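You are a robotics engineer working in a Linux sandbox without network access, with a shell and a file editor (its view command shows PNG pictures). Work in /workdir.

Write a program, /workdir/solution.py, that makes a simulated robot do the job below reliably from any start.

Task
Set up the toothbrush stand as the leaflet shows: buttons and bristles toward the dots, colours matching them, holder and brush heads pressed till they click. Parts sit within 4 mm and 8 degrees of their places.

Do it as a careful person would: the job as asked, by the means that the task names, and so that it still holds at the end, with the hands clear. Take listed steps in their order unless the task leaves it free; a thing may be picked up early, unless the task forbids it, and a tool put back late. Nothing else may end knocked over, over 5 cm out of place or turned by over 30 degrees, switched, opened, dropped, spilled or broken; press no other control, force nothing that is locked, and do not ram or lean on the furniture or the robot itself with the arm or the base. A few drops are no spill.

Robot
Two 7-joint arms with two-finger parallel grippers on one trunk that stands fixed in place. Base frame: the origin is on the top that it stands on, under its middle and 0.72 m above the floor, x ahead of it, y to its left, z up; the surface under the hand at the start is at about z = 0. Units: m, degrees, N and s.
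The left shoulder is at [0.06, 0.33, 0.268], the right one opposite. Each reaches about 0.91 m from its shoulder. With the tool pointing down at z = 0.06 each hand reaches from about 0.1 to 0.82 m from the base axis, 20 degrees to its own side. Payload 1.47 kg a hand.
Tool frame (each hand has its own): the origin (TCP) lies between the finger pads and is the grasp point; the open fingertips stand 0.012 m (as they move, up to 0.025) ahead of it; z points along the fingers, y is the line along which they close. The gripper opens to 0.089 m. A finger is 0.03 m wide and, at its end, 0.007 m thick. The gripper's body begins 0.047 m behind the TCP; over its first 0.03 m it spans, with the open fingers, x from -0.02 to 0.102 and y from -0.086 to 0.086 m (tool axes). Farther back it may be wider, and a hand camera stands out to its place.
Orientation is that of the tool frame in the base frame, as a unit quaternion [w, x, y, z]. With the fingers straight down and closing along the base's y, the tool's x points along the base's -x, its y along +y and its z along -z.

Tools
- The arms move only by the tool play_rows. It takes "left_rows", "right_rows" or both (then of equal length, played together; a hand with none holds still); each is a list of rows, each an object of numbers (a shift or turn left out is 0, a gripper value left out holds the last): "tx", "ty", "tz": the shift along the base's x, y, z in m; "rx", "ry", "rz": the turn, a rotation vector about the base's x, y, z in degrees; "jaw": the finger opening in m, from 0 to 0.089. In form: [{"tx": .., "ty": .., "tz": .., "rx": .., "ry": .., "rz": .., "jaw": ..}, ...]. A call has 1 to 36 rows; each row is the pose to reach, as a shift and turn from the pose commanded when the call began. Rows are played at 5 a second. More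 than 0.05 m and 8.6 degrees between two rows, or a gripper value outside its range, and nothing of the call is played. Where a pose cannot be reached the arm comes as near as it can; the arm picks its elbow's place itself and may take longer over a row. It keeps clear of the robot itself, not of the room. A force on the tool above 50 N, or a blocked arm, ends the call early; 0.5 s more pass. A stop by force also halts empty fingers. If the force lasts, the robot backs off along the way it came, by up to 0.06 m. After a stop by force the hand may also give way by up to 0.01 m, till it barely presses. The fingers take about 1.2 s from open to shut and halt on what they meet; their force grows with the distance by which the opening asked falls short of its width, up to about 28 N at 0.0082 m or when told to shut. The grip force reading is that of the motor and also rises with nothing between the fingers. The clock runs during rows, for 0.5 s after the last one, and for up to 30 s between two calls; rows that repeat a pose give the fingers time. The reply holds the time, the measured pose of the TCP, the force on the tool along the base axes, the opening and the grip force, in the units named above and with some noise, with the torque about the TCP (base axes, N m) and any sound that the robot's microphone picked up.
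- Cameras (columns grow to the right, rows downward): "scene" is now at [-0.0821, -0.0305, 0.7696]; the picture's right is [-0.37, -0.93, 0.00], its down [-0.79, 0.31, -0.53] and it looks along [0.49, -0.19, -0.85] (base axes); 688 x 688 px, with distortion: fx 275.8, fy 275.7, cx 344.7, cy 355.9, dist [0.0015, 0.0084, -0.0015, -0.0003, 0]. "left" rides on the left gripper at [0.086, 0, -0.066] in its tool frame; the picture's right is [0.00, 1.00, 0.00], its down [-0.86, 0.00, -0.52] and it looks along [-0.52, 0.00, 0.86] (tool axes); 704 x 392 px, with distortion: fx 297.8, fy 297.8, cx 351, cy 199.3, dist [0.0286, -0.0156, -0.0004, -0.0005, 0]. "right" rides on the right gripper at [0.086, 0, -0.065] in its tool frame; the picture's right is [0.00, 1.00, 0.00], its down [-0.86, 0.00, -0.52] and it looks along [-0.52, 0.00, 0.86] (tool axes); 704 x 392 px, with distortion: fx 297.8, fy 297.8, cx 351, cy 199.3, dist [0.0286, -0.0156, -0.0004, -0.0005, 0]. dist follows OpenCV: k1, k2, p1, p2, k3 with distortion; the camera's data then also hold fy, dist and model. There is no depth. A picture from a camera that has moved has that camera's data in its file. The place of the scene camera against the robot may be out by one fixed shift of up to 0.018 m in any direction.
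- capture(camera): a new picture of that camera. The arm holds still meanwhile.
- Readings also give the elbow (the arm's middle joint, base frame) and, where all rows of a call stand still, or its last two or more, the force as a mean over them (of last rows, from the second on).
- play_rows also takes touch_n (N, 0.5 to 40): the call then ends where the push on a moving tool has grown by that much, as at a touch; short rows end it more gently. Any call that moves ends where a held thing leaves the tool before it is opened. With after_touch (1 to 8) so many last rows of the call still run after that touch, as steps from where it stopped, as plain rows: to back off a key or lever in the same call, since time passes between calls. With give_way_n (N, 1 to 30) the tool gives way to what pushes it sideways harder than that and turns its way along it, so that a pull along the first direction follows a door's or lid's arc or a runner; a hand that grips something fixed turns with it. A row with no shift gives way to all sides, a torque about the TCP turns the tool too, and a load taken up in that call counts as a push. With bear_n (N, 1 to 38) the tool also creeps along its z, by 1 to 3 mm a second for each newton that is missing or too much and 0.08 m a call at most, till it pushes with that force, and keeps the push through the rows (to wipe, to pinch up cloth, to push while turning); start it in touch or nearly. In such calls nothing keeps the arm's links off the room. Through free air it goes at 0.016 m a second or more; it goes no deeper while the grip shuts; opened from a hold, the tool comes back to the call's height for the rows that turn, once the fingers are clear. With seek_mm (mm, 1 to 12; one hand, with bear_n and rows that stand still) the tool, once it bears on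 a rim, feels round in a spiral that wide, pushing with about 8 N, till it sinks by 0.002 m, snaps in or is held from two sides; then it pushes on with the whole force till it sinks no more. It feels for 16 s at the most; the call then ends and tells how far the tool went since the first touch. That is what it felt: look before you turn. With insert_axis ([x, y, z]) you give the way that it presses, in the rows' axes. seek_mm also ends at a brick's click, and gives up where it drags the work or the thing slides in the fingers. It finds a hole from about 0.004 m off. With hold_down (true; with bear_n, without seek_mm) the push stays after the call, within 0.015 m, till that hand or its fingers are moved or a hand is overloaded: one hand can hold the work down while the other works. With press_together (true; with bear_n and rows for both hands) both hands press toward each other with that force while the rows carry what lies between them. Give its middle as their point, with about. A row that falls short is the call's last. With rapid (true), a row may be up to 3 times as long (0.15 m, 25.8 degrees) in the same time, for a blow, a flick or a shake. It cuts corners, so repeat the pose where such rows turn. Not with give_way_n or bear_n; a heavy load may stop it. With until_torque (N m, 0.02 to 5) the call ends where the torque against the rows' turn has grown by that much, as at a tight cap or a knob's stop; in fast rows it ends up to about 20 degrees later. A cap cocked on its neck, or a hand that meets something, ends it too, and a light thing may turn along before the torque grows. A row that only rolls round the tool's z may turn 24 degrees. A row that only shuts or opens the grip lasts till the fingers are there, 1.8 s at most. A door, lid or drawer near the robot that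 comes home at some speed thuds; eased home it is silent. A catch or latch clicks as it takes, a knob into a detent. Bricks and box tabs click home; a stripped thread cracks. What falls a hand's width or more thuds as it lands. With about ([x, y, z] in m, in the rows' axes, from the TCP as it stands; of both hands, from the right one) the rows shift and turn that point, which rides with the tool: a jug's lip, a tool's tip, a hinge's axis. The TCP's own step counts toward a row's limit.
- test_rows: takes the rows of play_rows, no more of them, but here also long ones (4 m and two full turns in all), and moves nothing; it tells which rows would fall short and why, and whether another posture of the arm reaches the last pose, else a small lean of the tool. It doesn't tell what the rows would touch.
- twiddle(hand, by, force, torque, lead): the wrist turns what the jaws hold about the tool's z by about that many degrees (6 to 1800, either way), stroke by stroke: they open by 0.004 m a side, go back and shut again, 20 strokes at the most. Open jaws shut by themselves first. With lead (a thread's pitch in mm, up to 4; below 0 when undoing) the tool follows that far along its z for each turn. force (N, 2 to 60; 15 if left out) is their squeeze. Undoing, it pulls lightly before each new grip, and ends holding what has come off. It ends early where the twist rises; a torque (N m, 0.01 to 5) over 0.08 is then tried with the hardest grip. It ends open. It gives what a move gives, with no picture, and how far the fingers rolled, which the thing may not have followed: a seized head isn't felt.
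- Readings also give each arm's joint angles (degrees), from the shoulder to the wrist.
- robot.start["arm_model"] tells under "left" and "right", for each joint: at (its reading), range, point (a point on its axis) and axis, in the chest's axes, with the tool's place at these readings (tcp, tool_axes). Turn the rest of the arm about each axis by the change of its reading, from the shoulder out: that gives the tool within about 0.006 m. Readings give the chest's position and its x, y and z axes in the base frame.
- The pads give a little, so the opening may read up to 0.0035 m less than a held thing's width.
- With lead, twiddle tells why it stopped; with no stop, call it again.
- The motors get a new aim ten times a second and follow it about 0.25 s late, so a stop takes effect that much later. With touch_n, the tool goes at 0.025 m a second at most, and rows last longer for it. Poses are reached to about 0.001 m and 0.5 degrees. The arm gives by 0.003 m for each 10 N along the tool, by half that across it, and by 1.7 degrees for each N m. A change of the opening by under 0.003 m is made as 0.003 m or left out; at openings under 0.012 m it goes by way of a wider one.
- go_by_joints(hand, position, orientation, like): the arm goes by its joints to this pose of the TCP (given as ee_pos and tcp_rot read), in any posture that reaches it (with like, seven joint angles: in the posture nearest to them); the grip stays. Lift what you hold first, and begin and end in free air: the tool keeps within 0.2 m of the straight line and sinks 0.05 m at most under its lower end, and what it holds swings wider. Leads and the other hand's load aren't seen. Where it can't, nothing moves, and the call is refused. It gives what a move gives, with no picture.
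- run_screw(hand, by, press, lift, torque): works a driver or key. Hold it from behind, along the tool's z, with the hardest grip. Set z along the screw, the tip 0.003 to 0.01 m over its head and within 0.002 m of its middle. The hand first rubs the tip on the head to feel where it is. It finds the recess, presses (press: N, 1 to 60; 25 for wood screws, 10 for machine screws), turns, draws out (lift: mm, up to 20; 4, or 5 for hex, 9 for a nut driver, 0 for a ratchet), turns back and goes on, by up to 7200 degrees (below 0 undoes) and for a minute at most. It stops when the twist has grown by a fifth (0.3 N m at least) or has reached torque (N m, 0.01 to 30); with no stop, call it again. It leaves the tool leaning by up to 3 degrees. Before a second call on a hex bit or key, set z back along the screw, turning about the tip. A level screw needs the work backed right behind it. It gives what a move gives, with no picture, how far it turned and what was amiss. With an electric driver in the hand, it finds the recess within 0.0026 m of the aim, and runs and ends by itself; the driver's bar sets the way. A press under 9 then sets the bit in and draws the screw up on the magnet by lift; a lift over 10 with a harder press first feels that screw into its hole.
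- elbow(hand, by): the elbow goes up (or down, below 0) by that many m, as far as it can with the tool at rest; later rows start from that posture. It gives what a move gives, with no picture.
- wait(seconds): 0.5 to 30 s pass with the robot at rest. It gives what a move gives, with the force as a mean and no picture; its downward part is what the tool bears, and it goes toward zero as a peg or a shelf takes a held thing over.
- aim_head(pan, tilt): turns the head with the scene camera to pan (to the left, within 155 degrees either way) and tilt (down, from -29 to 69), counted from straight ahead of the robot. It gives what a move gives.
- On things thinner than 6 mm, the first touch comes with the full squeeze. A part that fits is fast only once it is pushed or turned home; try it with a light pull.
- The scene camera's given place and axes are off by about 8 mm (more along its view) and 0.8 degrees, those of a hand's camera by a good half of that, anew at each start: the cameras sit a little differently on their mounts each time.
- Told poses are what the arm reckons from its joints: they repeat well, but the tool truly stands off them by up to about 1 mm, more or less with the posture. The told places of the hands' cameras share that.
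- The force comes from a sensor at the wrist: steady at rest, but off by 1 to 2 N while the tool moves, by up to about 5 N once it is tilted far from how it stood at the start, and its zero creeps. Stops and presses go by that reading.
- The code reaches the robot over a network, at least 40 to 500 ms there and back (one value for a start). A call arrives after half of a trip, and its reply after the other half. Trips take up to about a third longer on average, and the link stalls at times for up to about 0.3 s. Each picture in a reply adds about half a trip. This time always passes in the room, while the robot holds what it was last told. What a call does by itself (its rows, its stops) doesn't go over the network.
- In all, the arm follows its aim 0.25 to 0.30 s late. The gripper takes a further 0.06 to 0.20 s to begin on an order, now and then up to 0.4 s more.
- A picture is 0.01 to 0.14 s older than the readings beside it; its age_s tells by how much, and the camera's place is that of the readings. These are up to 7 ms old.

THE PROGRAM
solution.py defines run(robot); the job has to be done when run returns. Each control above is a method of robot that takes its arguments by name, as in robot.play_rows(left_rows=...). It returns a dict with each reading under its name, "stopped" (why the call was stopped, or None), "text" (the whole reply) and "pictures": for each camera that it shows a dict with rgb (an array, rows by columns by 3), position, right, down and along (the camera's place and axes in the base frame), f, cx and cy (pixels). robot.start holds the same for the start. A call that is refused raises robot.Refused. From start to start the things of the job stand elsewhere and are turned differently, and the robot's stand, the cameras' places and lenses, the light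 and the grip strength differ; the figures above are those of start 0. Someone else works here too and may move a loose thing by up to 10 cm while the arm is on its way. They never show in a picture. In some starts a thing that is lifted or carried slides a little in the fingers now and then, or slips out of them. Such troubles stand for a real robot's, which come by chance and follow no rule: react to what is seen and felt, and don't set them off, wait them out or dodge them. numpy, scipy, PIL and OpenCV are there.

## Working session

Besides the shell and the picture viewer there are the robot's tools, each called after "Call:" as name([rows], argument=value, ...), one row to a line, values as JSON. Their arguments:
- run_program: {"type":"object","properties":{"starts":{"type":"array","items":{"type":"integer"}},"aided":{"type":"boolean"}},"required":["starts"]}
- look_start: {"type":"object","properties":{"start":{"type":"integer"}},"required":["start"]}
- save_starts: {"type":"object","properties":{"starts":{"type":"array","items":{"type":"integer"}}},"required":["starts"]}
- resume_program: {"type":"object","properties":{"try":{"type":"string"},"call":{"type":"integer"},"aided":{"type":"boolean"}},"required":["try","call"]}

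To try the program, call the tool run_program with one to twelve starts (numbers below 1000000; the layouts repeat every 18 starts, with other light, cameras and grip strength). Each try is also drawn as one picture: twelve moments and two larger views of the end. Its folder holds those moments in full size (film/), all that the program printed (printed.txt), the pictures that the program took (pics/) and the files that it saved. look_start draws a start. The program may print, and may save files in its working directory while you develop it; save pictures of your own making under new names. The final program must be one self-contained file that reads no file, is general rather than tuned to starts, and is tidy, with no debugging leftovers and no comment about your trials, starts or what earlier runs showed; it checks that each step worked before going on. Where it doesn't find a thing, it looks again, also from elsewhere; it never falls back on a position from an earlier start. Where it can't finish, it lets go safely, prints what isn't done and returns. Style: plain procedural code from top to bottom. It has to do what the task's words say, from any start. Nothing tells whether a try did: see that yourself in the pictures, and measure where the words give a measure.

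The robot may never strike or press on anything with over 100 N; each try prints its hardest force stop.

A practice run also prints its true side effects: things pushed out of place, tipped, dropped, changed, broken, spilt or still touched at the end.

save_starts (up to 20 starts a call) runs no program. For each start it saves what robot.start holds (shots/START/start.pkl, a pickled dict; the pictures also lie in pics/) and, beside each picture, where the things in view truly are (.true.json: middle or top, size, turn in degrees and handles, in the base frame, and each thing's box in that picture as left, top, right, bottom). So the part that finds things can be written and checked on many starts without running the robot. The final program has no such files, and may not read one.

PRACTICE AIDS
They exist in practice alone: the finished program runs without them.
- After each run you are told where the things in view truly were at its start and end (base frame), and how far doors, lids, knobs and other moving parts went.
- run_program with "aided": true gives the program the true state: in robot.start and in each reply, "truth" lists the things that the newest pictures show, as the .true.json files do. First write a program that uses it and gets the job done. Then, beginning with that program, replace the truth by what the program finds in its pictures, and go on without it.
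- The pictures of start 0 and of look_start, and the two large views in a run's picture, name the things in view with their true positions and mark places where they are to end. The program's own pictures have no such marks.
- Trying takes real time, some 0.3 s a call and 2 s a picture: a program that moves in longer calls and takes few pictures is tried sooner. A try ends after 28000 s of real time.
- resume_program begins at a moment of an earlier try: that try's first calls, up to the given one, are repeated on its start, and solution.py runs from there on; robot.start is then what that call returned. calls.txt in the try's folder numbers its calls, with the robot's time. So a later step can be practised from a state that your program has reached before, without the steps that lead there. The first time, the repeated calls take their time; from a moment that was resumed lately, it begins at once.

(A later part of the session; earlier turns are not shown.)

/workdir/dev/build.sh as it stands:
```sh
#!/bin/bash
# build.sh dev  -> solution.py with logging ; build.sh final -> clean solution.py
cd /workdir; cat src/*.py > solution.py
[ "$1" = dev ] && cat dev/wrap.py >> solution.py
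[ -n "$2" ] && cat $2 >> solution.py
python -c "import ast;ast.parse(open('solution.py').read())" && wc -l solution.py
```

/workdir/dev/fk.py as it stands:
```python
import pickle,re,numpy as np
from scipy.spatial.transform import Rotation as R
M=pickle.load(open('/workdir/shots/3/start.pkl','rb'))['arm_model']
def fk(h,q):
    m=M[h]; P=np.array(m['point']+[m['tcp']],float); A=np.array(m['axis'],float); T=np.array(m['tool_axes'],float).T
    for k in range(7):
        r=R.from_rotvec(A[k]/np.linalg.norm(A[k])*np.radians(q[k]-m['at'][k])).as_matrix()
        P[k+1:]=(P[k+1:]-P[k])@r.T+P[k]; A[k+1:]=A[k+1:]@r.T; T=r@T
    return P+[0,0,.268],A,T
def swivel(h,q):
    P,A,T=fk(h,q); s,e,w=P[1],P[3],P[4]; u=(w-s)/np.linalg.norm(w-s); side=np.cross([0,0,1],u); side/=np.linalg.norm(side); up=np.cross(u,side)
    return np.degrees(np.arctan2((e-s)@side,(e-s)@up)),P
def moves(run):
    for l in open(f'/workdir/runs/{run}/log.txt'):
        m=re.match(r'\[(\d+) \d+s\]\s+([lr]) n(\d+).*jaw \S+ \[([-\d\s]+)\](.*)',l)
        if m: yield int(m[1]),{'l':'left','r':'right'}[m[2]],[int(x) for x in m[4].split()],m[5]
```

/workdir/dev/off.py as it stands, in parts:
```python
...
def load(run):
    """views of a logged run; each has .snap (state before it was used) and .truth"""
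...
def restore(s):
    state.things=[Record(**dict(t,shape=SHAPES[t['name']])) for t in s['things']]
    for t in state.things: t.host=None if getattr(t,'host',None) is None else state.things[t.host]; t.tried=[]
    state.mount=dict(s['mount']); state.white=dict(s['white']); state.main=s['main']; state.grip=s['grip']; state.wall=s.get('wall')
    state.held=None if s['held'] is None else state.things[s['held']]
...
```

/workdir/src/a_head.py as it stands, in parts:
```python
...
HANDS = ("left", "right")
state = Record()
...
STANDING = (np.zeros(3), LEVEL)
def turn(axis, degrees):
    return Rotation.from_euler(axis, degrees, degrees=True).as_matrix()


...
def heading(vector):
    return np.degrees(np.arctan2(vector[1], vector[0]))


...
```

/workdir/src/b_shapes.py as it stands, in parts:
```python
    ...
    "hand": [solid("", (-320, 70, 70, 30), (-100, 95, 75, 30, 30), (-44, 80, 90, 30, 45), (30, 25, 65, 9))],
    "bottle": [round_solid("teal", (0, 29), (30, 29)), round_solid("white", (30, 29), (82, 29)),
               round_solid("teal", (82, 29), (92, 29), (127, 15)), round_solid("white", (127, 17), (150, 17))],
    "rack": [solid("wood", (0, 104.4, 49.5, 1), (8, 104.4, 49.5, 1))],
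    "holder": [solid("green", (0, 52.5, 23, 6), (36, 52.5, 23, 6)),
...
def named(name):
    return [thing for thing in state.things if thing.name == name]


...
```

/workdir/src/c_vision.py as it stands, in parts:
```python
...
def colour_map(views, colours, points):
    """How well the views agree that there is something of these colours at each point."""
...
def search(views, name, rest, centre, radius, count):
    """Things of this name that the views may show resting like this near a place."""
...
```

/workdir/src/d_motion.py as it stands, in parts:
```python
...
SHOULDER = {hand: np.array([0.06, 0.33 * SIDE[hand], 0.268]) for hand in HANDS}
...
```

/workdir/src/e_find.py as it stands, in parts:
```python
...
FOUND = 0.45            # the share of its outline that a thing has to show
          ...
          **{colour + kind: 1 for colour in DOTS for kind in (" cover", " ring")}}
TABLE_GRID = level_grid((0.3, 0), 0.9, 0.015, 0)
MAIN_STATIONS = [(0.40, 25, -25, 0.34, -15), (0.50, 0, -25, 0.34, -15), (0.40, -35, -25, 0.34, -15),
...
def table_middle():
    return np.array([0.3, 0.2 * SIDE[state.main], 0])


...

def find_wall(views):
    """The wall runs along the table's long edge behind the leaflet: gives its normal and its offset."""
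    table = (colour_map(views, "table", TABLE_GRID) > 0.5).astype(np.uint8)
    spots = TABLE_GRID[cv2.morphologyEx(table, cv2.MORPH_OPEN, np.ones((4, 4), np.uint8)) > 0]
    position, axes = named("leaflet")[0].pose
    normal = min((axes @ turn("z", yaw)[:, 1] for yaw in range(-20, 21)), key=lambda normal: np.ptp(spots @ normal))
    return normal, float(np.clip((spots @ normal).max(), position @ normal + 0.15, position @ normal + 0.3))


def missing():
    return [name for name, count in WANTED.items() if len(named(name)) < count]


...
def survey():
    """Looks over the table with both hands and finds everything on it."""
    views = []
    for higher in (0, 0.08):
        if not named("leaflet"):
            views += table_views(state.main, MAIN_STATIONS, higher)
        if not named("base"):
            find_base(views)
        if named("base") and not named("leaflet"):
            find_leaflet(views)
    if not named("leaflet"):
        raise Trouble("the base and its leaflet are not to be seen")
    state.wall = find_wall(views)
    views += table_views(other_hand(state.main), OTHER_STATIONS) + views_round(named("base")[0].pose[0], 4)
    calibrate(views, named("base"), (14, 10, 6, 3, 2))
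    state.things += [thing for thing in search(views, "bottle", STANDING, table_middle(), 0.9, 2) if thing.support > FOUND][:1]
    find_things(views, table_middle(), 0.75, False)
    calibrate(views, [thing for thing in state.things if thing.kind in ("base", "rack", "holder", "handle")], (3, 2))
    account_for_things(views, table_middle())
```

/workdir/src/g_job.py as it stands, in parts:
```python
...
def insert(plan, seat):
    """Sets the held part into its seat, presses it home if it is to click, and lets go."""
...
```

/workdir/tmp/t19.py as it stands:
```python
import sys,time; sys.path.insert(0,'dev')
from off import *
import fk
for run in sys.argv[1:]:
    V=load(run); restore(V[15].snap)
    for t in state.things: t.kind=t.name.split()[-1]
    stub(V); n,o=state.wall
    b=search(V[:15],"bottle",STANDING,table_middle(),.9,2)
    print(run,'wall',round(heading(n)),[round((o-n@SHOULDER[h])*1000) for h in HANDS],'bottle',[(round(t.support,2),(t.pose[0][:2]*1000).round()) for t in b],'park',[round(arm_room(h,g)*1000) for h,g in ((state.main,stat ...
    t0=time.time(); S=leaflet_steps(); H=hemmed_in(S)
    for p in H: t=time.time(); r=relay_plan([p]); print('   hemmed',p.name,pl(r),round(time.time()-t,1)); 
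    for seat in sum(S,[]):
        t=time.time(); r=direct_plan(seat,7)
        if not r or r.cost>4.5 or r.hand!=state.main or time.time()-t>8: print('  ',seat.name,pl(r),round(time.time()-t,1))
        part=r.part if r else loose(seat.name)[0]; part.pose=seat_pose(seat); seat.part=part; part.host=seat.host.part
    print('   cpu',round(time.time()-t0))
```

```bash
cd /workdir && python - <<'E'
import re
p='src/e_find.py'; s=open(p).read()
a=s.index('def find_wall'); b=s.index('def missing')
s=s[:a]+'''def find_wall(views):
    """The wall runs behind the leaflet, a table's depth from the front edge: gives its normal and its offset."""
    table = (colour_map(views, "table", TABLE_GRID) > 0.5).astype(np.uint8)
    spots = TABLE_GRID[cv2.morphologyEx(table, cv2.MORPH_OPEN, np.ones((5, 5), np.uint8)) > 0]
    position, axes = named("leaflet")[0].pose
    normals = [axes @ turn("z", yaw)[:, 1] for yaw in range(-25, 26)]
    normal = max(normals, key=lambda normal: np.sum(spots @ normal < (spots @ normal).min() + 0.04))
    offset = (spots @ normal).min() + TABLE_DEPTH
    return normal, float(np.clip(offset, position @ normal + 0.1, position @ normal + 0.4))


'''+s[b:]
s=s.replace('''TABLE_GRID = level_grid''','''TABLE_DEPTH = 0.83
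TABLE_GRID = level_grid''')
s=s.replace('''    state.things += [thing for thing in search(views, "bottle", STANDING, table_middle(), 0.9, 2) if thing.support > FOUND][:1]\n''','')
open(p,'w').write(s)
p='src/b_shapes.py'; s=open(p).read()
a=s.index('    "bottle": ['); b=s.index('    "rack": [')
s=s[:a]+s[b:]
open(p,'w').write(s)
E
grep -n bottle src/*.py; cat > tmp/t21.py <<'E'
import sys,time; sys.path.insert(0,'dev')
from off import *
for run in sys.argv[1:]:
    V=load(run); restore(V[15].snap)
    n,o=find_wall(V[:8]); L=named('leaflet')[0].pose
    print(run,state.main,'wall',round(heading(n)),[round((o-n@SHOULDER[h])*1000) for h in HANDS],'leaflet',round(heading(L[1][:,1])),round((o-L[0]@n)*1000))
E
python tmp/t21.py 015_start{0,2,3,4,5,6,7} 014_start{1,9,13,14}
```

```text
015_start0 right wall 45 [289, 755] leaflet 54 199
015_start2 left wall -45 [756, 289] leaflet -42 230
015_start3 right wall -135 [746, 276] leaflet -141 217
015_start4 left wall -45 [753, 289] leaflet -46 215
015_start5 right wall 45 [280, 750] leaflet 41 246
015_start6 left wall -45 [754, 289] leaflet -43 208
015_start7 left wall -45 [752, 289] leaflet -49 220
014_start1 left wall -45 [755, 289] leaflet -46 248
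014_start9 left wall -45 [750, 280] leaflet -44 258
014_start13 right wall 45 [289, 753] leaflet 55 233
014_start14 right wall 45 [289, 756] leaflet 43 221
```

```bash
cd /workdir && sed -i '/b=search(V/d; s/,.bottle.,\[(round(t.support,2),(t.pose\[0\]\[:2\]\*1000).round()) for t in b\]//' tmp/t19.py && (python tmp/t19.py 015_start{3,0,5,2} > tmp/o1.txt 2>&1 & python tmp/t19.py 015_start7 014_start{1,9,13,14} > tmp/o2.txt 2>&1; wait; cat tmp/o1.txt tmp/o2.txt)
```

```text
015_start3 wall -135 [746, 276] park [63, 475, 505]
   timer left cost0.0 w23  pick[  48 -109    8  176    0] place[ 64 -71  10 178   0] goal [ 266.5 -276.9   20. ] y31.5 t0.0 3.2
   handle right cost4.7 w24  pick[ 16  50  11 215  36] place[ 26  24  12 259  36] goal [ 300.6 -227.9    8. ] y136.5 t0.0 0.3
   cpu 13
015_start0 wall 45 [289, 755] park [500, 32, 44]
   holder None 0.2
   blue cover None 0.7
   cpu 14
015_start5 wall 45 [280, 750] park [485, 24, 38]
   hemmed blue cover right cost6.8 w16 rough pick[  9  68   4 183  36] place[ 50  80   4 253  36] goal [150. 165.   0.] y-100.3 t0.0 2.8
   hemmed yellow cover right cost1.8 w20  pick[ 27 -11   3  97   0] place[ 50 -35   3 180   0] goal [ 465. -615.    0.] y144.9 t0.0 1.4
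   purple ring right cost4.9 w18  pick[ 16  14   3  26 -12] place[ 29  25  15 102 -12] goal [ 321.7 -202.6  123. ] y107.2 t0.0 1.3
   blue cover None 0.2
   yellow cover right cost7.0 w20  pick[ 27 -12   3 311 -48] place[ 32  15  21 322 -48] goal [ 366.7 -239.4  175. ] y137.2 t0.0 0.5
   cpu 18
015_start2 wall -45 [756, 289] park [498, 33, 45]
   holder None 0.2
   cpu 12
015_start7 wall -45 [752, 289] park [491, 32, 43]
   hemmed tube left cost7.0 w41 rough pick[ 11 -71   8 175  36] place[ 50  46   8 107  36] goal [405. 690.   0.] y46.2 t0.0 1.7
   tube None 0.1
   cpu 13
014_start1 wall -45 [755, 289] park [476, 33, 45]
   cpu 11
014_start9 wall -45 [750, 280] park [467, 24, 38]
   cpu 14
014_start13 wall 45 [289, 753] park [482, 32, 44]
   hemmed red cover right cost3.1 w16  pick[ 36  53   3 106   0] place[ 44 -35   3  90   0] goal [ 420. -585.    0.] y-35.3 t0.0 4.8
   blue ring right cost4.8 w18  pick[ 17  25   3  18 -12] place[ 24  47  15 106 -12] goal [ 219.3 -152.8  123. ] y104.9 t0.0 1.4
   red cover None 0.4
   cpu 19
014_start14 wall 45 [289, 756] park [507, 33, 45]
   red cover right cost4.7 w16  pick[21  3  3 37  0] place[ 27  14  21 216   0] goal [ 323.9 -266.4  175. ] y-40.0 t0.0 0.9
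   cpu 12
```

```bash
cd /workdir && dev/build.sh dev
```

```text
1723 solution.py
```

Call:
run_program(starts=[0,3,5,7,8,10], aided=true)

```text
start 0: the program ran to its end; ended at 1468 s after 846 calls; force stops 0; side effects: none; picture: runs/017_start0/film.png
truly, at the start (base frame, m): toothbrush base middle [0.264, -0.261, 0.013], turned 45.0 degrees; toothbrush handle middle [0.425, -0.28, 0.07], turned -43.0 degrees; colour ring middle [0.128, -0.12, 0.004], turned -154.0 degrees; bristle cover middle [0.342, 0.106, 0.013], turned -66.0 degrees; toothbrush handle middle [0.418, -0.448, 0.07], turned -51.0 degrees; colour ring middle [0.075, -0.146, 0.004], turned 169.0 degrees; bristle cover middle [0.409, -0.14, 0.013], turned -44.0 degrees; toothbrush handle middle [0.64, -0.343, 0.07], turned -13.0 degrees; colour ring middle [0.173, -0.152, 0.004], turned -30.0 degrees; bristle cover middle [0.142, 0.115, 0.013], turned 174.0 degrees; toothbrush handle middle [0.608, -0.434, 0.07], turned -40.0 degrees; colour ring middle [0.356, -0.083, 0.004], turned -17.0 degrees; bristle cover middle [0.49, -0.197, 0.013], turned 122.0 degrees; tooth tumbler middle [0.5, -0.342, 0.038], turned 130.0 degrees; mint paste tube middle [0.701, -0.389, 0.056], turned -174.0 degrees; sand timer middle [0.347, -0.525, 0.038], turned 142.0 degrees
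truly, at the end (base frame, m): toothbrush base middle [0.264, -0.261, 0.013], turned 45.0 degrees; toothbrush handle middle [0.346, -0.219, 0.078], turned 45.0 degrees; colour ring middle [0.223, -0.342, 0.127], turned 134.0 degrees; bristle cover middle [0.226, -0.345, 0.188], turned -135.0 degrees; toothbrush handle middle [0.305, -0.26, 0.078], turned 46.0 degrees; colour ring middle [0.265, -0.301, 0.127], turned 89.0 degrees; bristle cover middle [0.267, -0.304, 0.188], turned 46.0 degrees; toothbrush handle middle [0.264, -0.301, 0.078], turned 45.0 degrees; colour ring middle [0.305, -0.26, 0.127], turned -76.0 degrees; bristle cover middle [0.308, -0.263, 0.188], turned 46.0 degrees; toothbrush handle middle [0.224, -0.342, 0.078], turned 45.0 degrees; colour ring middle [0.346, -0.219, 0.127], turned -35.0 degrees; bristle cover middle [0.348, -0.221, 0.188], turned -135.0 degrees; tooth tumbler middle [0.188, -0.295, 0.054], turned 46.0 degrees; mint paste tube middle [0.262, -0.22, 0.082], turned -135.0 degrees; sand timer middle [0.298, -0.184, 0.058], turned -159.0 degrees
the tumbler is not where it was
The toothbrush stand is set up.

start 3: the program ran to its end; ended at 1707 s after 844 calls; force stops 0; side effects: none; picture: runs/017_start3/film.png
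truly, at the start (base frame, m): toothbrush base middle [0.345, -0.308, 0.013], turned 136.0 degrees; toothbrush handle middle [0.162, -0.212, 0.07], turned 118.0 degrees; colour ring middle [0.505, -0.231, 0.004], turned 66.0 degrees; bristle cover middle [0.629, -0.632, 0.013], turned -25.0 degrees; toothbrush handle middle [0.219, -0.159, 0.07], turned 138.0 degrees; colour ring middle [0.488, -0.185, 0.004], turned -19.0 degrees; toothbrush handle middle [0.125, -0.028, 0.07], turned 129.0 degrees; colour ring middle [0.383, -0.181, 0.004], turned -67.0 degrees; bristle cover middle [0.596, -0.279, 0.013], turned 75.0 degrees; toothbrush handle middle [0.139, 0.042, 0.07], turned 98.0 degrees; colour ring middle [0.665, -0.598, 0.004], turned -154.0 degrees; bristle cover middle [0.622, -0.359, 0.013], turned 90.0 degrees; tooth tumbler middle [0.29, -0.017, 0.038], turned 111.0 degrees; mint paste tube middle [0.033, -0.129, 0.056], turned 68.0 degrees; sand timer middle [-0.093, -0.127, 0.038], turned 105.0 degrees; toothbrush head middle [0.533, -0.648, 0.042], turned 132.0 degrees
truly, at the end (base frame, m): toothbrush base middle [0.345, -0.308, 0.013], turned 136.0 degrees; toothbrush handle middle [0.302, -0.228, 0.078], turned 137.0 degrees; colour ring middle [0.428, -0.348, 0.127], turned 61.0 degrees; bristle cover middle [0.43, -0.345, 0.188], turned -43.0 degrees; toothbrush handle middle [0.386, -0.308, 0.078], turned 137.0 degrees; bristle cover middle [0.388, -0.305, 0.188], turned -44.0 degrees; toothbrush handle middle [0.428, -0.348, 0.078], turned 137.0 degrees; colour ring middle [0.343, -0.268, 0.127], turned -77.0 degrees; bristle cover middle [0.346, -0.266, 0.188], turned 136.0 degrees; toothbrush handle middle [0.344, -0.268, 0.078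], turned 137.0 degrees; colour ring middle [0.301, -0.228, 0.127], turned -105.0 degrees; bristle cover middle [0.304, -0.226, 0.188], turned 136.0 degrees; tooth tumbler middle [0.381, -0.384, 0.054], turned 52.0 degrees; mint paste tube middle [0.304, -0.311, 0.082], turned -44.0 degrees; sand timer middle [0.268, -0.276, 0.058], turned 157.0 degrees; toothbrush head middle [0.303, -0.226, 0.165], turned 136.0 degrees
there is no free way for the left hand
the blue ring slipped out of the fingers
The toothbrush stand is set up.

start 5: the program ran to its end; ended at 1351 s after 840 calls; force stops 0; side effects: none; picture: runs/017_start5/film.png
truly, at the start (base frame, m): toothbrush base middle [0.367, -0.283, 0.013], turned 137.0 degrees; toothbrush handle middle [0.478, -0.422, 0.07], turned -28.0 degrees; colour ring middle [0.36, 0.093, 0.004], turned -16.0 degrees; bristle cover middle [0.092, -0.25, 0.013], turned 166.0 degrees; toothbrush handle middle [0.434, -0.452, 0.07], turned -41.0 degrees; colour ring middle [0.09, 0.05, 0.004], turned 90.0 degrees; bristle cover middle [0.084, -0.109, 0.013], turned 123.0 degrees; toothbrush handle middle [0.546, -0.379, 0.07], turned -61.0 degrees; colour ring middle [0.29, -0.022, 0.004], turned 152.0 degrees; bristle cover middle [0.323, -0.38, 0.013], turned -93.0 degrees; toothbrush handle middle [0.581, -0.521, 0.07], turned -76.0 degrees; colour ring middle [0.218, -0.288, 0.004], turned 61.0 degrees; bristle cover middle [0.256, 0.035, 0.013], turned -75.0 degrees; tooth tumbler middle [0.794, -0.422, 0.038], turned -153.0 degrees; mint paste tube middle [0.691, -0.376, 0.056], turned 90.0 degrees; sand timer middle [0.44, -0.206, 0.038], turned 159.0 degrees
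truly, at the end (base frame, m): toothbrush base middle [0.367, -0.283, 0.013], turned 137.0 degrees; toothbrush handle middle [0.45, -0.321, 0.078], turned 137.0 degrees; colour ring middle [0.45, -0.321, 0.127], turned -77.0 degrees; bristle cover middle [0.452, -0.318, 0.188], turned -43.0 degrees; toothbrush handle middle [0.365, -0.243, 0.078], turned 137.0 degrees; colour ring middle [0.408, -0.282, 0.127], turned 12.0 degrees; bristle cover middle [0.41, -0.279, 0.188], turned 137.0 degrees; toothbrush handle middle [0.322, -0.203, 0.078], turned 138.0 degrees; colour ring middle [0.365, -0.243, 0.127], turned 109.0 degrees; bristle cover middle [0.367, -0.24, 0.188], turned -43.0 degrees; toothbrush handle middle [0.407, -0.282, 0.078], turned 138.0 degrees; colour ring middle [0.322, -0.203, 0.127], turned 147.0 degrees; bristle cover middle [0.325, -0.201, 0.188], turned -43.0 degrees; tooth tumbler middle [0.404, -0.358, 0.054], turned -149.0 degrees; mint paste tube middle [0.325, -0.286, 0.082], turned 136.0 degrees; sand timer middle [0.289, -0.253, 0.058], turned 155.0 degrees
the right hand was stopped on its way
The toothbrush stand is set up.

start 7: the program ran to its end; ended at 3576 s after 2162 calls; force stops 0; side effects: none; picture: runs/017_start7/film.png
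truly, at the start (base frame, m): toothbrush base middle [0.371, 0.265, 0.013], turned -135.0 degrees; toothbrush handle middle [0.168, 0.165, 0.07], turned -114.0 degrees; colour ring middle [0.437, 0.564, 0.004], turned 149.0 degrees; bristle cover middle [0.684, 0.308, 0.013], turned 25.0 degrees; toothbrush handle middle [0.259, 0.048, 0.07], turned -112.0 degrees; colour ring middle [0.712, 0.432, 0.004], turned 117.0 degrees; bristle cover middle [0.394, 0.548, 0.013], turned 151.0 degrees; toothbrush handle middle [0.233, 0.13, 0.07], turned -129.0 degrees; colour ring middle [0.206, 0.308, 0.004], turned -158.0 degrees; bristle cover middle [0.727, 0.382, 0.013], turned -112.0 degrees; toothbrush handle middle [0.155, 0.079, 0.07], turned -121.0 degrees; colour ring middle [0.774, 0.484, 0.004], turned 23.0 degrees; bristle cover middle [0.399, 0.128, 0.013], turned -41.0 degrees; tooth tumbler middle [0.226, -0.08, 0.038], turned -41.0 degrees; mint paste tube middle [0.095, 0.231, 0.056], turned -174.0 degrees; sand timer middle [0.3, -0.031, 0.038], turned 77.0 degrees
truly, at the end (base frame, m): toothbrush base middle [0.371, 0.265, 0.013], turned -135.0 degrees; toothbrush handle middle [0.331, 0.264, 0.078], turned -140.0 degrees; colour ring middle [0.437, 0.564, 0.004], turned 149.0 degrees; bristle cover middle [0.684, 0.308, 0.013], turned 25.0 degrees; toothbrush handle middle [0.372, 0.305, 0.078], turned -132.0 degrees; colour ring middle [0.712, 0.432, 0.004], turned 117.0 degrees; bristle cover middle [0.394, 0.548, 0.013], turned 151.0 degrees; toothbrush handle middle [0.21, 0.06, 0.012], turned -81.0 degrees; colour ring middle [0.206, 0.308, 0.004], turned -158.0 degrees; bristle cover middle [0.727, 0.382, 0.013], turned -112.0 degrees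; toothbrush handle middle [0.413, 0.347, 0.078], turned -134.0 degrees; colour ring middle [0.774, 0.484, 0.004], turned 23.0 degrees; bristle cover middle [0.399, 0.128, 0.013], turned -41.0 degrees; tooth tumbler middle [0.449, 0.298, 0.054], turned 137.0 degrees; mint paste tube middle [0.373, 0.224, 0.082], turned -135.0 degrees; sand timer middle [0.339, 0.188, 0.058], turned 107.0 degrees
the tumbler is not where it was
the left hand was stopped on its way
there is no free way for the left hand
the handle is not where it was
there is no free way for the left hand
the left hand was stopped on its way
the left hand was stopped on its way
the handle slipped out of the fingers
Not done: handle, blue ring, red ring, yellow ring, purple ring, head, head, head, head, blue cover, red cover, yellow cover, purple cover

start 8: the program ran to its end; ended at 1539 s after 876 calls; force stops 0; side effects: none; picture: runs/017_start8/film.png
truly, at the start (base frame, m): toothbrush base middle [0.346, -0.31, 0.013], turned -147.0 degrees; toothbrush handle middle [0.573, -0.291, 0.07], turned -66.0 degrees; colour ring middle [0.149, -0.241, 0.004], turned -90.0 degrees; bristle cover middle [-0.032, -0.246, 0.013], turned -6.0 degrees; toothbrush handle middle [0.616, -0.349, 0.07], turned -76.0 degrees; colour ring middle [0.294, -0.159, 0.004], turned 89.0 degrees; bristle cover middle [0.342, 0.044, 0.013], turned -108.0 degrees; toothbrush handle middle [0.558, -0.419, 0.07], turned -50.0 degrees; colour ring middle [0.272, 0.166, 0.004], turned 41.0 degrees; bristle cover middle [0.061, -0.093, 0.013], turned 49.0 degrees; toothbrush handle middle [0.624, -0.527, 0.07], turned -26.0 degrees; colour ring middle [-0.041, -0.162, 0.004], turned 36.0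 degrees; bristle cover middle [0.186, -0.183, 0.013], turned 29.0 degrees; tooth tumbler middle [0.714, -0.468, 0.038], turned -73.0 degrees; mint paste tube middle [0.38, -0.497, 0.056], turned 177.0 degrees; sand timer middle [0.443, -0.583, 0.038], turned -161.0 degrees
truly, at the end (base frame, m): toothbrush base middle [0.346, -0.31, 0.013], turned -147.0 degrees; toothbrush handle middle [0.355, -0.271, 0.078], turned -147.0 degrees; colour ring middle [0.404, -0.24, 0.127], turned -114.0 degrees; bristle cover middle [0.402, -0.236, 0.188], turned -147.0 degrees; toothbrush handle middle [0.403, -0.239, 0.078], turned -147.0 degrees; colour ring middle [0.356, -0.271, 0.127], turned 66.0 degrees; bristle cover middle [0.354, -0.268, 0.188], turned -147.0 degrees; toothbrush handle middle [0.258, -0.334, 0.078], turned -151.0 degrees; colour ring middle [0.306, -0.302, 0.127], turned -18.0 degrees; bristle cover middle [0.304, -0.3, 0.188], turned 33.0 degrees; toothbrush handle middle [0.306, -0.303, 0.078], turned -152.0 degrees; colour ring middle [0.258, -0.334, 0.127], turned -173.0 degrees; bristle cover middle [0.256, -0.331, 0.188], turned 33.0 degrees; tooth tumbler middle [0.429, -0.293, 0.054], turned -55.0 degrees; mint paste tube middle [0.339, -0.351, 0.082], turned -147.0 degrees; sand timer middle [0.298, -0.379, 0.058], turned -140.0 degrees
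the holder has slid too far in the fingers to be pressed
The toothbrush stand is set up.

start 10: the program ran to its end; ended at 1520 s after 957 calls; force stops 0; side effects: none; picture: runs/017_start10/film.png
truly, at the start (base frame, m): toothbrush base middle [0.385, 0.278, 0.013], turned -134.0 degrees; toothbrush handle middle [0.355, 0.078, 0.07], turned -125.0 degrees; colour ring middle [0.718, 0.317, 0.004], turned -175.0 degrees; bristle cover middle [0.508, 0.238, 0.013], turned -161.0 degrees; toothbrush handle middle [0.274, 0.126, 0.07], turned -148.0 degrees; colour ring middle [0.353, 0.429, 0.004], turned -119.0 degrees; bristle cover middle [0.321, 0.371, 0.013], turned -5.0 degrees; toothbrush handle middle [0.272, -0.045, 0.07], turned -153.0 degrees; colour ring middle [0.634, 0.344, 0.004], turned 0.0 degrees; bristle cover middle [0.524, 0.551, 0.013], turned 150.0 degrees; toothbrush handle middle [0.098, 0.033, 0.07], turned -126.0 degrees; colour ring middle [0.546, 0.452, 0.012], turned -90.0 degrees; bristle cover middle [0.214, 0.263, 0.013], turned 94.0 degrees; tooth tumbler middle [0.272, 0.413, 0.038], turned 141.0 degrees; mint paste tube middle [0.223, 0.073, 0.056], turned 24.0 degrees; toothbrush head middle [0.673, 0.491, 0.042], turned -145.0 degrees
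truly, at the end (base frame, m): toothbrush base middle [0.385, 0.278, 0.013], turned -134.0 degrees; toothbrush handle middle [0.386, 0.318, 0.078], turned -134.0 degrees; colour ring middle [0.427, 0.36, 0.127], turned -179.0 degrees; bristle cover middle [0.425, 0.362, 0.188], turned 45.0 degrees; toothbrush handle middle [0.305, 0.235, 0.078], turned -134.0 degrees; colour ring middle [0.386, 0.318, 0.127], turned -142.0 degrees; bristle cover middle [0.384, 0.32, 0.188], turned -135.0 degrees; toothbrush handle middle [0.427, 0.359, 0.078], turned -133.0 degrees; colour ring middle [0.346, 0.276, 0.127], turned -13.0 degrees; bristle cover middle [0.344, 0.279, 0.188], turned 46.0 degrees; toothbrush handle middle [0.346, 0.276, 0.078], turned -135.0 degrees; colour ring middle [0.305, 0.235, 0.127], turned -122.0 degrees; bristle cover middle [0.303, 0.238, 0.188], turned 46.0 degrees; tooth tumbler middle [0.463, 0.312, 0.054], turned 107.0 degrees; mint paste tube middle [0.388, 0.236, 0.082], turned 45.0 degrees; sand timer middle [0.354, 0.2, 0.058], turned 25.0 degrees
the fingers did not get down to the timer
the fingers did not get down to the timer
the fingers did not get down to the timer
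the tumbler is not where it was
the blue cover doesn't go into its seat
The toothbrush stand is set up.
```

```bash
cd /workdir; grep -E "PLAN|TAKE|INSERT|SET|TROUBLE|RECOVER|RELAY|HEMMED|LOOKED|INSPECT|WALL|REFUSED" runs/017_start7/log.txt | sed 's/  */ /g; s/\[ /[/g' | cut -c1-170 | head -90
```

```text
[47 61s] WALL -45 [752, 289]
[97 127s] HEMMED ['tube'] 0
[97 127s] RELAY? tube [94.3 231.6 0. ] y6.4 t0.0
[99 127s] PLAN tube 301 left w41 cost6.9 rough pick[11 -71 8 175 36] place[50 46 8 107 36]
[99 127s] TAKE tube [94.3 231.6 0. ] y6.4 t0.0
[111 177s] SETDOWN tube [405. 690. 0.] y46.2 t0.0
[139 226s] LOOKED missing []
[141 226s] PLAN holder 9 left w46 cost0.3 pick[32 25 5 150 0] place[32 -22 6 247 0]
[141 226s] TAKE holder [349. 465.1 -0. ] y175.3 t0.0
[151 241s] INSERT holder
[167 264s] SET holder [50.2 30.8 11.9] y-0.0 t0.1
[167 264s] INSPECT
[182 285s] INSPECTED unseen [] missing []
[184 285s] PLAN timer 273 left w23 cost0.0 pick[43 -56 8 175 0] place[31 -27 10 177 0]
[184 285s] TAKE timer [300.5 -30.1 0. ] y-1.3 t0.0
[196 304s] INSERT timer
[208 324s] SET timer [78.3 30.9 19.6] y165.1 t0.1
[210 324s] PLAN tube 17 left w11 cost0.2 pick[50 47 11 182 0] place[33 -19 14 244 0]
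[210 324s] TAKE tube [403.6 692.2 0. ] y48.2 t0.0
[222 342s] INSERT tube
[236 364s] SET tube [28. 30.6 25.5] y180.0 t0.1
[236 364s] INSPECT
[251 384s] INSPECTED unseen [] missing []
[253 384s] PLAN tumbler 418 left w57 cost0.0 pick[44 -68 8 188 0] place[39 -5 9 185 0]
[253 384s] TAKE tumbler [225.8 -79. -0. ] y0.0 t0.0
[260 395s] TROUBLE in take : the tumbler is not where it was
[260 395s] RECOVER
[276 418s] LOOKED missing []
[278 418s] PLAN tumbler 266 left w57 cost0.0 pick[37 -67 8 161 0] place[39 -5 9 170 0]
[278 418s] TAKE tumbler [206.2 -13.4 0. ] y3.9 t0.0
[288 436s] INSERT tumbler
[290 438s] TROUBLE in travel : the left hand was stopped on its way
[290 438s] RECOVER
[306 463s] LOOKED missing []
[306 463s] PLAN [] 0 None
[306 463s] PLAN [] 0 None
[306 463s] RELAY? tumbler [220. -149.1 24.5] y-166.7 t86.5
[307 463s] PLAN tumbler 24 None
[307 463s] PLAN [] 0 None
[310 463s] PLAN tumbler 316 left w57 cost0.5 pick[50 -78 4 272 -2] place[50 -73 4 263 -2]
[310 463s] TAKE tumbler [220. -149.1 24.5] y-166.7 t86.5
[320 490s] SETDOWN tumbler [261.9 -144.4 24.5] y-171.3 t86.5
[343 527s] LOOKED missing []
[343 527s] PLAN [] 0 None
[343 527s] PLAN [] 0 None
[343 527s] RELAY? tumbler [262.4 -146.9 24.5] y-170.3 t86.5
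[343 527s] PLAN tumbler 26 None
[343 527s] PLAN [] 0 None
[345 527s] PLAN tumbler 325 left w57 cost0.4 pick[51 -73 4 264 -2] place[51 -70 4 263 -2]
[345 527s] TAKE tumbler [262.4 -146.9 24.5] y-170.3 t86.5
[355 551s] SETDOWN tumbler [291.6 -142.5 24.5] y-168.3 t86.5
[379 589s] LOOKED missing []
[379 589s] PLAN [] 0 None
[379 589s] PLAN [] 0 None
[379 589s] RELAY? tumbler [291.5 -142.9 24.5] y-168.7 t86.5
[379 589s] PLAN tumbler 21 None
[379 589s] PLAN [] 0 None
[381 589s] PLAN tumbler 321 left w57 cost0.5 pick[51 -70 4 82 3] place[54 -67 4 113 2]
[381 589s] TAKE tumbler [291.5 -142.9 24.5] y-168.7 t86.5
[390 608s] SETDOWN tumbler [311.5 -123.7 24.5] y-135.3 t86.5
[399 625s] TROUBLE in travel : there is no free way for the left hand
[399 625s] TROUBLE in travel : there is no free way for the left hand
[412 645s] LOOKED missing []
[412 645s] PLAN [] 0 None
[412 645s] PLAN [] 0 None
[412 645s] RELAY? tumbler [311.4 -125.3 24.5] y-135.8 t86.5
[412 645s] PLAN [] 0 None
[412 645s] PLAN [] 0 None
[414 645s] PLAN tumbler 308 left w57 cost0.4 pick[54 -67 4 112 3] place[52 -66 4 113 2]
[414 645s] TAKE tumbler [311.4 -125.3 24.5] y-135.8 t86.5
[423 665s] SETDOWN tumbler [311.1 -108.3 24.5] y-134.4 t86.5
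[432 681s] TROUBLE in travel : there is no free way for the left hand
[432 681s] TROUBLE in travel : there is no free way for the left hand
[445 702s] LOOKED missing []
[445 702s] PLAN [] 0 None
[445 702s] PLAN [] 0 None
[445 702s] RELAY? tumbler [311.3 -109.4 24.5] y-135.2 t86.5
[445 702s] PLAN [] 0 None
[445 702s] PLAN [] 0 None
[447 702s] PLAN tumbler 307 left w57 cost0.8 pick[52 -66 4 292 -3] place[49 -67 4 263 -2]
[447 702s] TAKE tumbler [311.3 -109.4 24.5] y-135.2 t86.5
[457 726s] SETDOWN tumbler [306.1 -110.5 24.5] y-165.3 t86.5
[470 748s] TROUBLE in travel : there is no free way for the left hand
[480 765s] LOOKED missing []
[480 765s] PLAN [] 0 None
[480 765s] PLAN [] 0 None
[480 765s] RELAY? tumbler [306.3 -109.4 24.5] y-165.9 t86.5
[481 765s] PLAN tumbler 27 None
[481 765s] PLAN [] 0 None
[483 765s] PLAN tumbler 385 left w57 cost0.5 pick[49 -67 4 262 -2] place[49 -67 4 263 -2]
```

View /workdir/runs/017_start7/film.png

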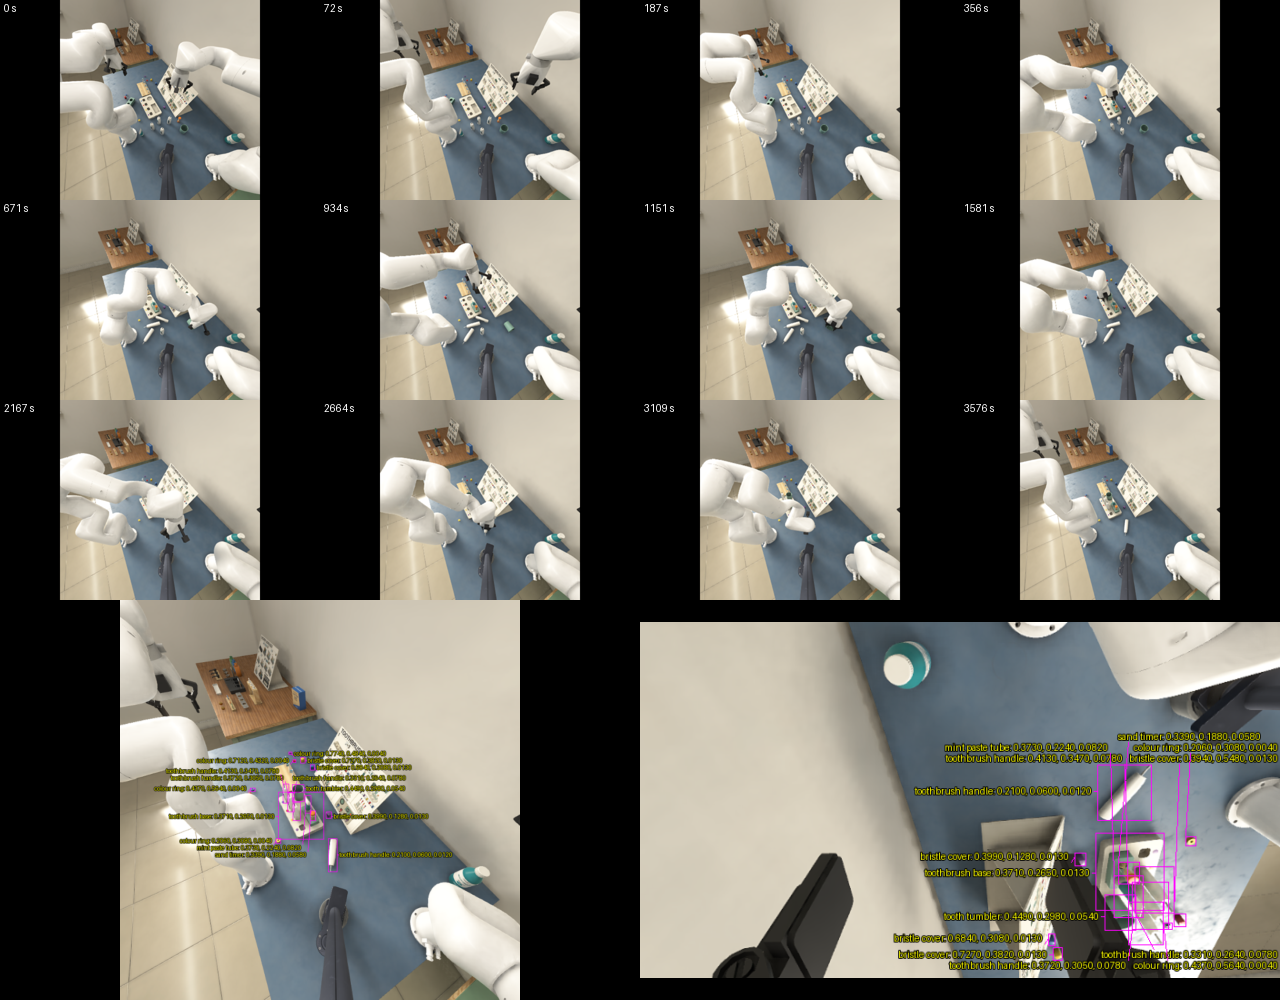

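```bash
cd /workdir && grep -E "PLAN|TAKE|INSERT|SET|TROUBLE|RECOVER|HEMMED|INSPECTED|WALL|REFUSED" runs/017_start7/log.txt | grep -v "PLAN \[\]" | sed 's/  */ /g; s/\[ /[/g' | cut -c1-130 | awk -F'[][ ]' '$2>483' | grep -v "TROUBLE in travel : there is no" | head -150
```

```text
[493 794s] SETDOWN tumbler [306.1 -110.5 24.5] y-165.3 t86.5
[516 831s] PLAN tumbler 27 None
[518 831s] PLAN tumbler 385 left w57 cost0.6 pick[49 -67 4 83 3] place[50 -67 4 113 2]
[518 831s] TAKE tumbler [306.4 -110.8 24.5] y-165.4 t86.5
[527 852s] SETDOWN tumbler [296.5 -93.7 24.5] y-135.3 t86.5
[569 920s] INSPECTED unseen [] missing []
[571 920s] PLAN tumbler 398 left w57 cost1.1 pick[51 -68 4 108 -9] place[51 -68 4 108 -10]
[571 920s] TAKE tumbler [296.7 -94.8 24.5] y-135.7 t86.5
[583 952s] SETDOWN tumbler [296.5 -93.7 24.5] y-135.3 t86.5
[611 994s] PLAN tumbler 395 left w57 cost1.4 pick[51 -68 4 288 9] place[49 -68 4 258 10]
[611 994s] TAKE tumbler [296.6 -94.6 24.5] y-135.7 t86.5
[622 1019s] SETDOWN tumbler [306.1 -110.5 24.5] y-165.3 t86.5
[647 1060s] PLAN tumbler 28 None
[649 1060s] PLAN tumbler 385 left w57 cost1.7 pick[49 -67 4 268 -15] place[49 -66 4 237 -14]
[649 1060s] TAKE tumbler [306.4 -110.5 24.5] y-165.8 t86.5
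[659 1086s] SETDOWN tumbler [306. -129.9 24.5] y164.7 t86.5
[685 1121s] PLAN tumbler 376 left w57 cost1.0 pick[48 -67 4 229 9] place[50 -66 4 229 10]
[685 1121s] TAKE tumbler [305.5 -129.2 24.5] y165.2 t86.5
[695 1144s] SETDOWN tumbler [321.2 -144.2 24.5] y165.7 t86.5
[720 1178s] PLAN tumbler 23 left w57 cost4.8 pick[50 -67 4 254 -51] place[47 -66 7 195 36]
[720 1178s] TAKE tumbler [321.3 -144.9 24.5] y165.5 t86.5
[731 1202s] SETDOWN tumbler [240. -90. 0.] y133.0 t0.0
[731 1202s] RECOVER
[734 1205s] SETDOWN tumbler [300. -165. 0.] y-4.1 t0.0
[761 1260s] PLAN tumbler 399 left w57 cost0.0 pick[55 -64 8 180 0] place[39 -4 9 185 0]
[761 1260s] TAKE tumbler [299.4 -165.4 0. ] y-4.3 t0.0
[771 1277s] INSERT tumbler
[785 1298s] SET tumbler [-78.5 31.4 15.9] y-165.1 t0.1
[800 1320s] INSPECTED unseen [] missing []
[802 1320s] PLAN handle 34 left w29 cost0.2 pick[27 -69 11 216 0] place[35 3 11 132 0]
[802 1320s] TAKE handle [155.4 79.5 0. ] y-122.9 t0.0
[814 1340s] INSERT handle
[828 1363s] SET handle [-87.4 -27.9 7.5] y-0.0 t0.1
[830 1363s] PLAN handle 9 left w24 cost1.5 pick[20 -57 11 302 0] place[31 -4 12 229 0]
[830 1363s] TAKE handle [167.6 165.1 0. ] y-114.5 t0.0
[837 1373s] TROUBLE in take : the handle is not where it was
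[837 1373s] RECOVER
[855 1397s] PLAN handle 48 left w24 cost6.2 pick[33 -51 3 334 -54] place[41 -73 10 216 36]
[855 1397s] TAKE handle [270.8 170.4 14.6] y-91.3 t90.0
[866 1427s] SETDOWN handle [165. -60. 0.] y154.6 t0.0
[892 1464s] PLAN handle 26 left w24 cost6.5 pick[39 -79 3 44 -42] place[49 45 9 72 48]
[892 1464s] TAKE handle [48.5 -22.1 14.6] y-149.5 t90.0
[902 1487s] SETDOWN handle [405. 690. 0.] y-84.4 t0.0
[932 1536s] PLAN handle 10 left w24 cost0.0 pick[50 47 11 232 0] place[31 -5 12 229 0]
[932 1536s] TAKE handle [403.8 698.9 0. ] y-80.5 t0.0
[941 1560s] INSERT handle
[957 1585s] SET handle [-29. -27.9 7.7] y-0.0 t0.1
[964 1596s] PLAN handle 45 None
[966 1596s] PLAN handle 87 left w29 cost6.3 pick[15 -80 3 31 -42] place[52 -78 3 46 -42]
[966 1596s] TAKE handle [164.7 162.7 12.1] y-104.3 t90.0
[979 1622s] SETDOWN handle [246.5 -201.8 12.1] y-108.1 t90.0
[1018 1690s] PLAN handle 42 None
[1018 1690s] PLAN handle 25 None
[1020 1690s] PLAN handle 399 left w29 cost0.7 pick[51 -79 3 238 6] place[55 -73 3 237 6]
[1020 1690s] TAKE handle [246.2 -202.1 12.1] y-108.2 t90.0
[1036 1722s] SETDOWN handle [308.2 -210.8 12.1] y-103.1 t90.0
[1056 1759s] PLAN handle 46 None
[1058 1759s] PLAN handle 403 left w29 cost0.7 pick[54 -73 3 237 6] place[55 -68 3 238 6]
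[1058 1759s] TAKE handle [308.8 -210.1 12.1] y-103.0 t90.0
[1069 1789s] SETDOWN handle [354.4 -189.5 12.1] y-97.8 t90.0
[1096 1841s] PLAN handle 44 left w29 cost5.1 pick[55 -68 3 258 -42] place[47 -68 9 158 48]
[1096 1841s] TAKE handle [354.2 -189.5 12.1] y-97.7 t90.0
[1106 1861s] SETDOWN handle [240. -90. 0.] y171.7 t0.0
[1106 1861s] RECOVER
[1108 1865s] SETDOWN handle [150. -120. 0.] y-108.7 t0.0
[1135 1900s] PLAN handle 4 left w24 cost2.7 pick[46 -79 11 329 0] place[28 -14 12 239 0]
[1135 1900s] TAKE handle [150. -119.6 0. ] y-109.5 t0.0
[1145 1918s] INSERT handle
[1159 1941s] SET handle [28.8 -27.8 7.4] y-0.0 t0.3
[1161 1941s] PLAN handle 128 left w29 cost2.1 pick[18 -47 3 173 18] place[30 -65 3 241 18]
[1161 1941s] TAKE handle [232.5 123.3 12.1] y-146.5 t90.0
[1171 1959s] SETDOWN handle [279.2 70.8 12.1] y-81.1 t90.0
[1198 1996s] PLAN handle 334 left w29 cost0.8 pick[30 -64 3 249 6] place[30 -64 3 249 6]
[1198 1996s] TAKE handle [278.6 70.5 12.1] y-81.2 t90.0
[1208 2019s] SETDOWN handle [279.1 70.9 12.1] y-81.1 t90.0
[1234 2053s] PLAN handle 334 left w29 cost0.9 pick[31 -63 3 257 -6] place[30 -63 3 257 -6]
[1234 2053s] TAKE handle [279.6 70.3 12.1] y-81.2 t90.0
[1244 2075s] SETDOWN handle [279.1 71.1 12.1] y-80.9 t90.0
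[1270 2108s] PLAN handle 334 left w29 cost1.1 pick[30 -63 3 77 6] place[30 -63 3 77 6]
[1270 2108s] TAKE handle [278.7 70.8 12.1] y-80.8 t90.0
[1279 2129s] SETDOWN handle [279.1 71. 12.1] y-80.9 t90.0
[1281 2131s] TROUBLE in travel : the left hand was stopped on its way
[1281 2131s] RECOVER
[1300 2159s] PLAN handle 372 left w29 cost0.8 pick[30 -67 3 254 6] place[30 -64 3 249 6]
[1300 2159s] TAKE handle [262.9 70.7 12.1] y-78.7 t90.0
[1310 2184s] SETDOWN handle [279.1 71. 12.1] y-81.0 t90.0
[1336 2219s] PLAN handle 334 left w29 cost0.9 pick[30 -63 3 257 -6] place[30 -63 3 257 -6]
[1336 2219s] TAKE handle [279.2 70.6 12.1] y-81.1 t90.0
[1346 2242s] SETDOWN handle [279.1 71. 12.1] y-81.0 t90.0
[1372 2276s] PLAN handle 335 left w29 cost1.1 pick[30 -63 3 77 6] place[30 -63 3 77 6]
[1372 2276s] TAKE handle [279.1 70.7 12.1] y-81.2 t90.0
[1381 2295s] SETDOWN handle [279.2 70.9 12.1] y-81.1 t90.0
[1407 2334s] PLAN handle 334 left w29 cost1.3 pick[30 -64 3 69 -6] place[30 -64 3 69 -6]
[1407 2334s] TAKE handle [279.1 70.6 12.1] y-81.0 t90.0
[1416 2353s] SETDOWN handle [279.1 71. 12.1] y-81.0 t90.0
[1442 2391s] PLAN handle 442 left w29 cost2.0 pick[30 -65 3 240 18] place[30 -65 3 241 18]
[1442 2391s] TAKE handle [279.3 70.5 12.1] y-81.3 t90.0
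[1452 2414s] SETDOWN handle [279.1 70.9 12.1] y-81.0 t90.0
[1492 2474s] INSPECTED unseen [] missing []
[1494 2474s] PLAN handle 442 left w29 cost2.1 pick[30 -63 3 267 -18] place[30 -63 3 267 -18]
[1494 2474s] TAKE handle [278.8 71.2 12.1] y-80.9 t90.0
[1506 2499s] SETDOWN handle [279.1 71. 12.1] y-81.0 t90.0
[1532 2533s] PLAN handle 442 left w29 cost2.2 pick[31 -63 3 87 18] place[30 -63 3 87 18]
[1532 2533s] TAKE handle [279.1 71. 12.1] y-80.8 t90.0
[1541 2552s] SETDOWN handle [279.1 70.9 12.1] y-81.0 t90.0
[1567 2591s] PLAN handle 442 left w29 cost2.6 pick[30 -65 3 61 -18] place[30 -65 3 61 -18]
[1567 2591s] TAKE handle [278.4 70.7 12.1] y-80.9 t90.0
[1577 2610s] SETDOWN handle [279.1 71. 12.1] y-81.0 t90.0
[1603 2649s] PLAN handle 442 left w29 cost2.8 pick[30 -64 3 248 6] place[30 -64 3 249 6]
[1603 2649s] TAKE handle [278.9 70.3 12.1] y-81.3 t90.0
[1613 2672s] SETDOWN handle [279.1 71. 12.1] y-80.9 t90.0
[1639 2706s] PLAN handle 442 left w29 cost2.9 pick[30 -63 3 257 -6] place[30 -63 3 257 -6]
[1639 2706s] TAKE handle [279.5 71.1 12.1] y-80.7 t90.0
[1649 2729s] SETDOWN handle [279.1 70.9 12.1] y-81.0 t90.0
[1675 2763s] PLAN handle 465 left w29 cost3.1 pick[30 -63 3 77 6] place[30 -63 3 77 6]
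[1675 2763s] TAKE handle [279.3 70.9 12.1] y-81.0 t90.0
[1684 2782s] SETDOWN handle [279.1 71. 12.1] y-81.0 t90.0
[1710 2821s] PLAN handle 465 left w29 cost3.2 pick[30 -64 3 233 30] place[30 -64 3 233 30]
[1710 2821s] TAKE handle [278.9 70.3 12.1] y-81.1 t90.0
[1720 2843s] SETDOWN handle [279.1 71. 12.1] y-81.0 t90.0
[1746 2879s] PLAN handle 465 left w29 cost3.3 pick[30 -64 3 69 -6] place[30 -64 3 69 -6]
[1746 2879s] TAKE handle [278.9 71.3 12.1] y-81.1 t90.0
[1755 2898s] SETDOWN handle [279.1 71. 12.1] y-81.0 t90.0
[1781 2937s] PLAN handle 465 left w29 cost4.0 pick[30 -65 3 240 18] place[30 -65 3 241 18]
[1781 2937s] TAKE handle [279. 69.8 12.1] y-81.4 t90.0
[1791 2960s] SETDOWN handle [279.1 71.1 12.1] y-80.9 t90.0
[1831 3019s] INSPECTED unseen [] missing []
[1833 3019s] PLAN handle 465 left w29 cost4.0 pick[30 -64 3 54 -30] place[30 -64 3 53 -30]
[1833 3019s] TAKE handle [279.2 71.3 12.1] y-80.7 t90.0
[1842 3040s] SETDOWN handle [279.1 71. 12.1] y-81.0 t90.0
[1868 3080s] PLAN handle 465 left w29 cost4.1 pick[30 -63 3 267 -18] place[30 -63 3 267 -18]
[1868 3080s] TAKE handle [278.3 70.2 12.1] y-81.2 t90.0
[1878 3104s] SETDOWN handle [279.1 71.1 12.1] y-80.9 t90.0
[1904 3138s] PLAN handle 465 left w29 cost4.2 pick[31 -63 3 87 18] place[30 -63 3 87 18]
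[1904 3138s] TAKE handle [279.3 71.3 12.1] y-80.7 t90.0
[1913 3159s] SETDOWN handle [279.1 70.9 12.1] y-81.0 t90.0
[1940 3201s] PLAN handle 465 left w29 cost4.6 pick[30 -65 3 61 -18] place[30 -65 3 61 -18]
[1940 3201s] TAKE handle [278.6 70.4 12.1] y-80.8 t90.0
[1950 3223s] SETDOWN handle [279.1 70.9 12.1] y-81.0 t90.0
[1976 3262s] PLAN handle 481 left w29 cost4.8 pick[30 -64 3 248 6] place[30 -64 3 249 6]
[1976 3262s] TAKE handle [279. 69.7 12.1] y-81.5 t90.0
[1986 3284s] SETDOWN handle [279.1 70.9 12.1] y-81.0 t90.0
[2012 3318s] PLAN handle 481 left w29 cost4.9 pick[30 -63 3 257 -6] place[30 -63 3 257 -6]
[2012 3318s] TAKE handle [279.1 70.7 12.1] y-81.0 t90.0
[2022 3342s] SETDOWN handle [279.1 71. 12.1] y-81.0 t90.0
[2048 3376s] PLAN handle 481 left w29 cost5.1 pick[30 -63 3 77 6] place[30 -63 3 77 6]
[2048 3376s] TAKE handle [279. 70.8 12.1] y-81.0 t90.0
[2057 3397s] SETDOWN handle [279.1 71. 12.1] y-80.9 t90.0
[2059 3399s] TROUBLE in travel : the left hand was stopped on its way
[2059 3399s] RECOVER
```

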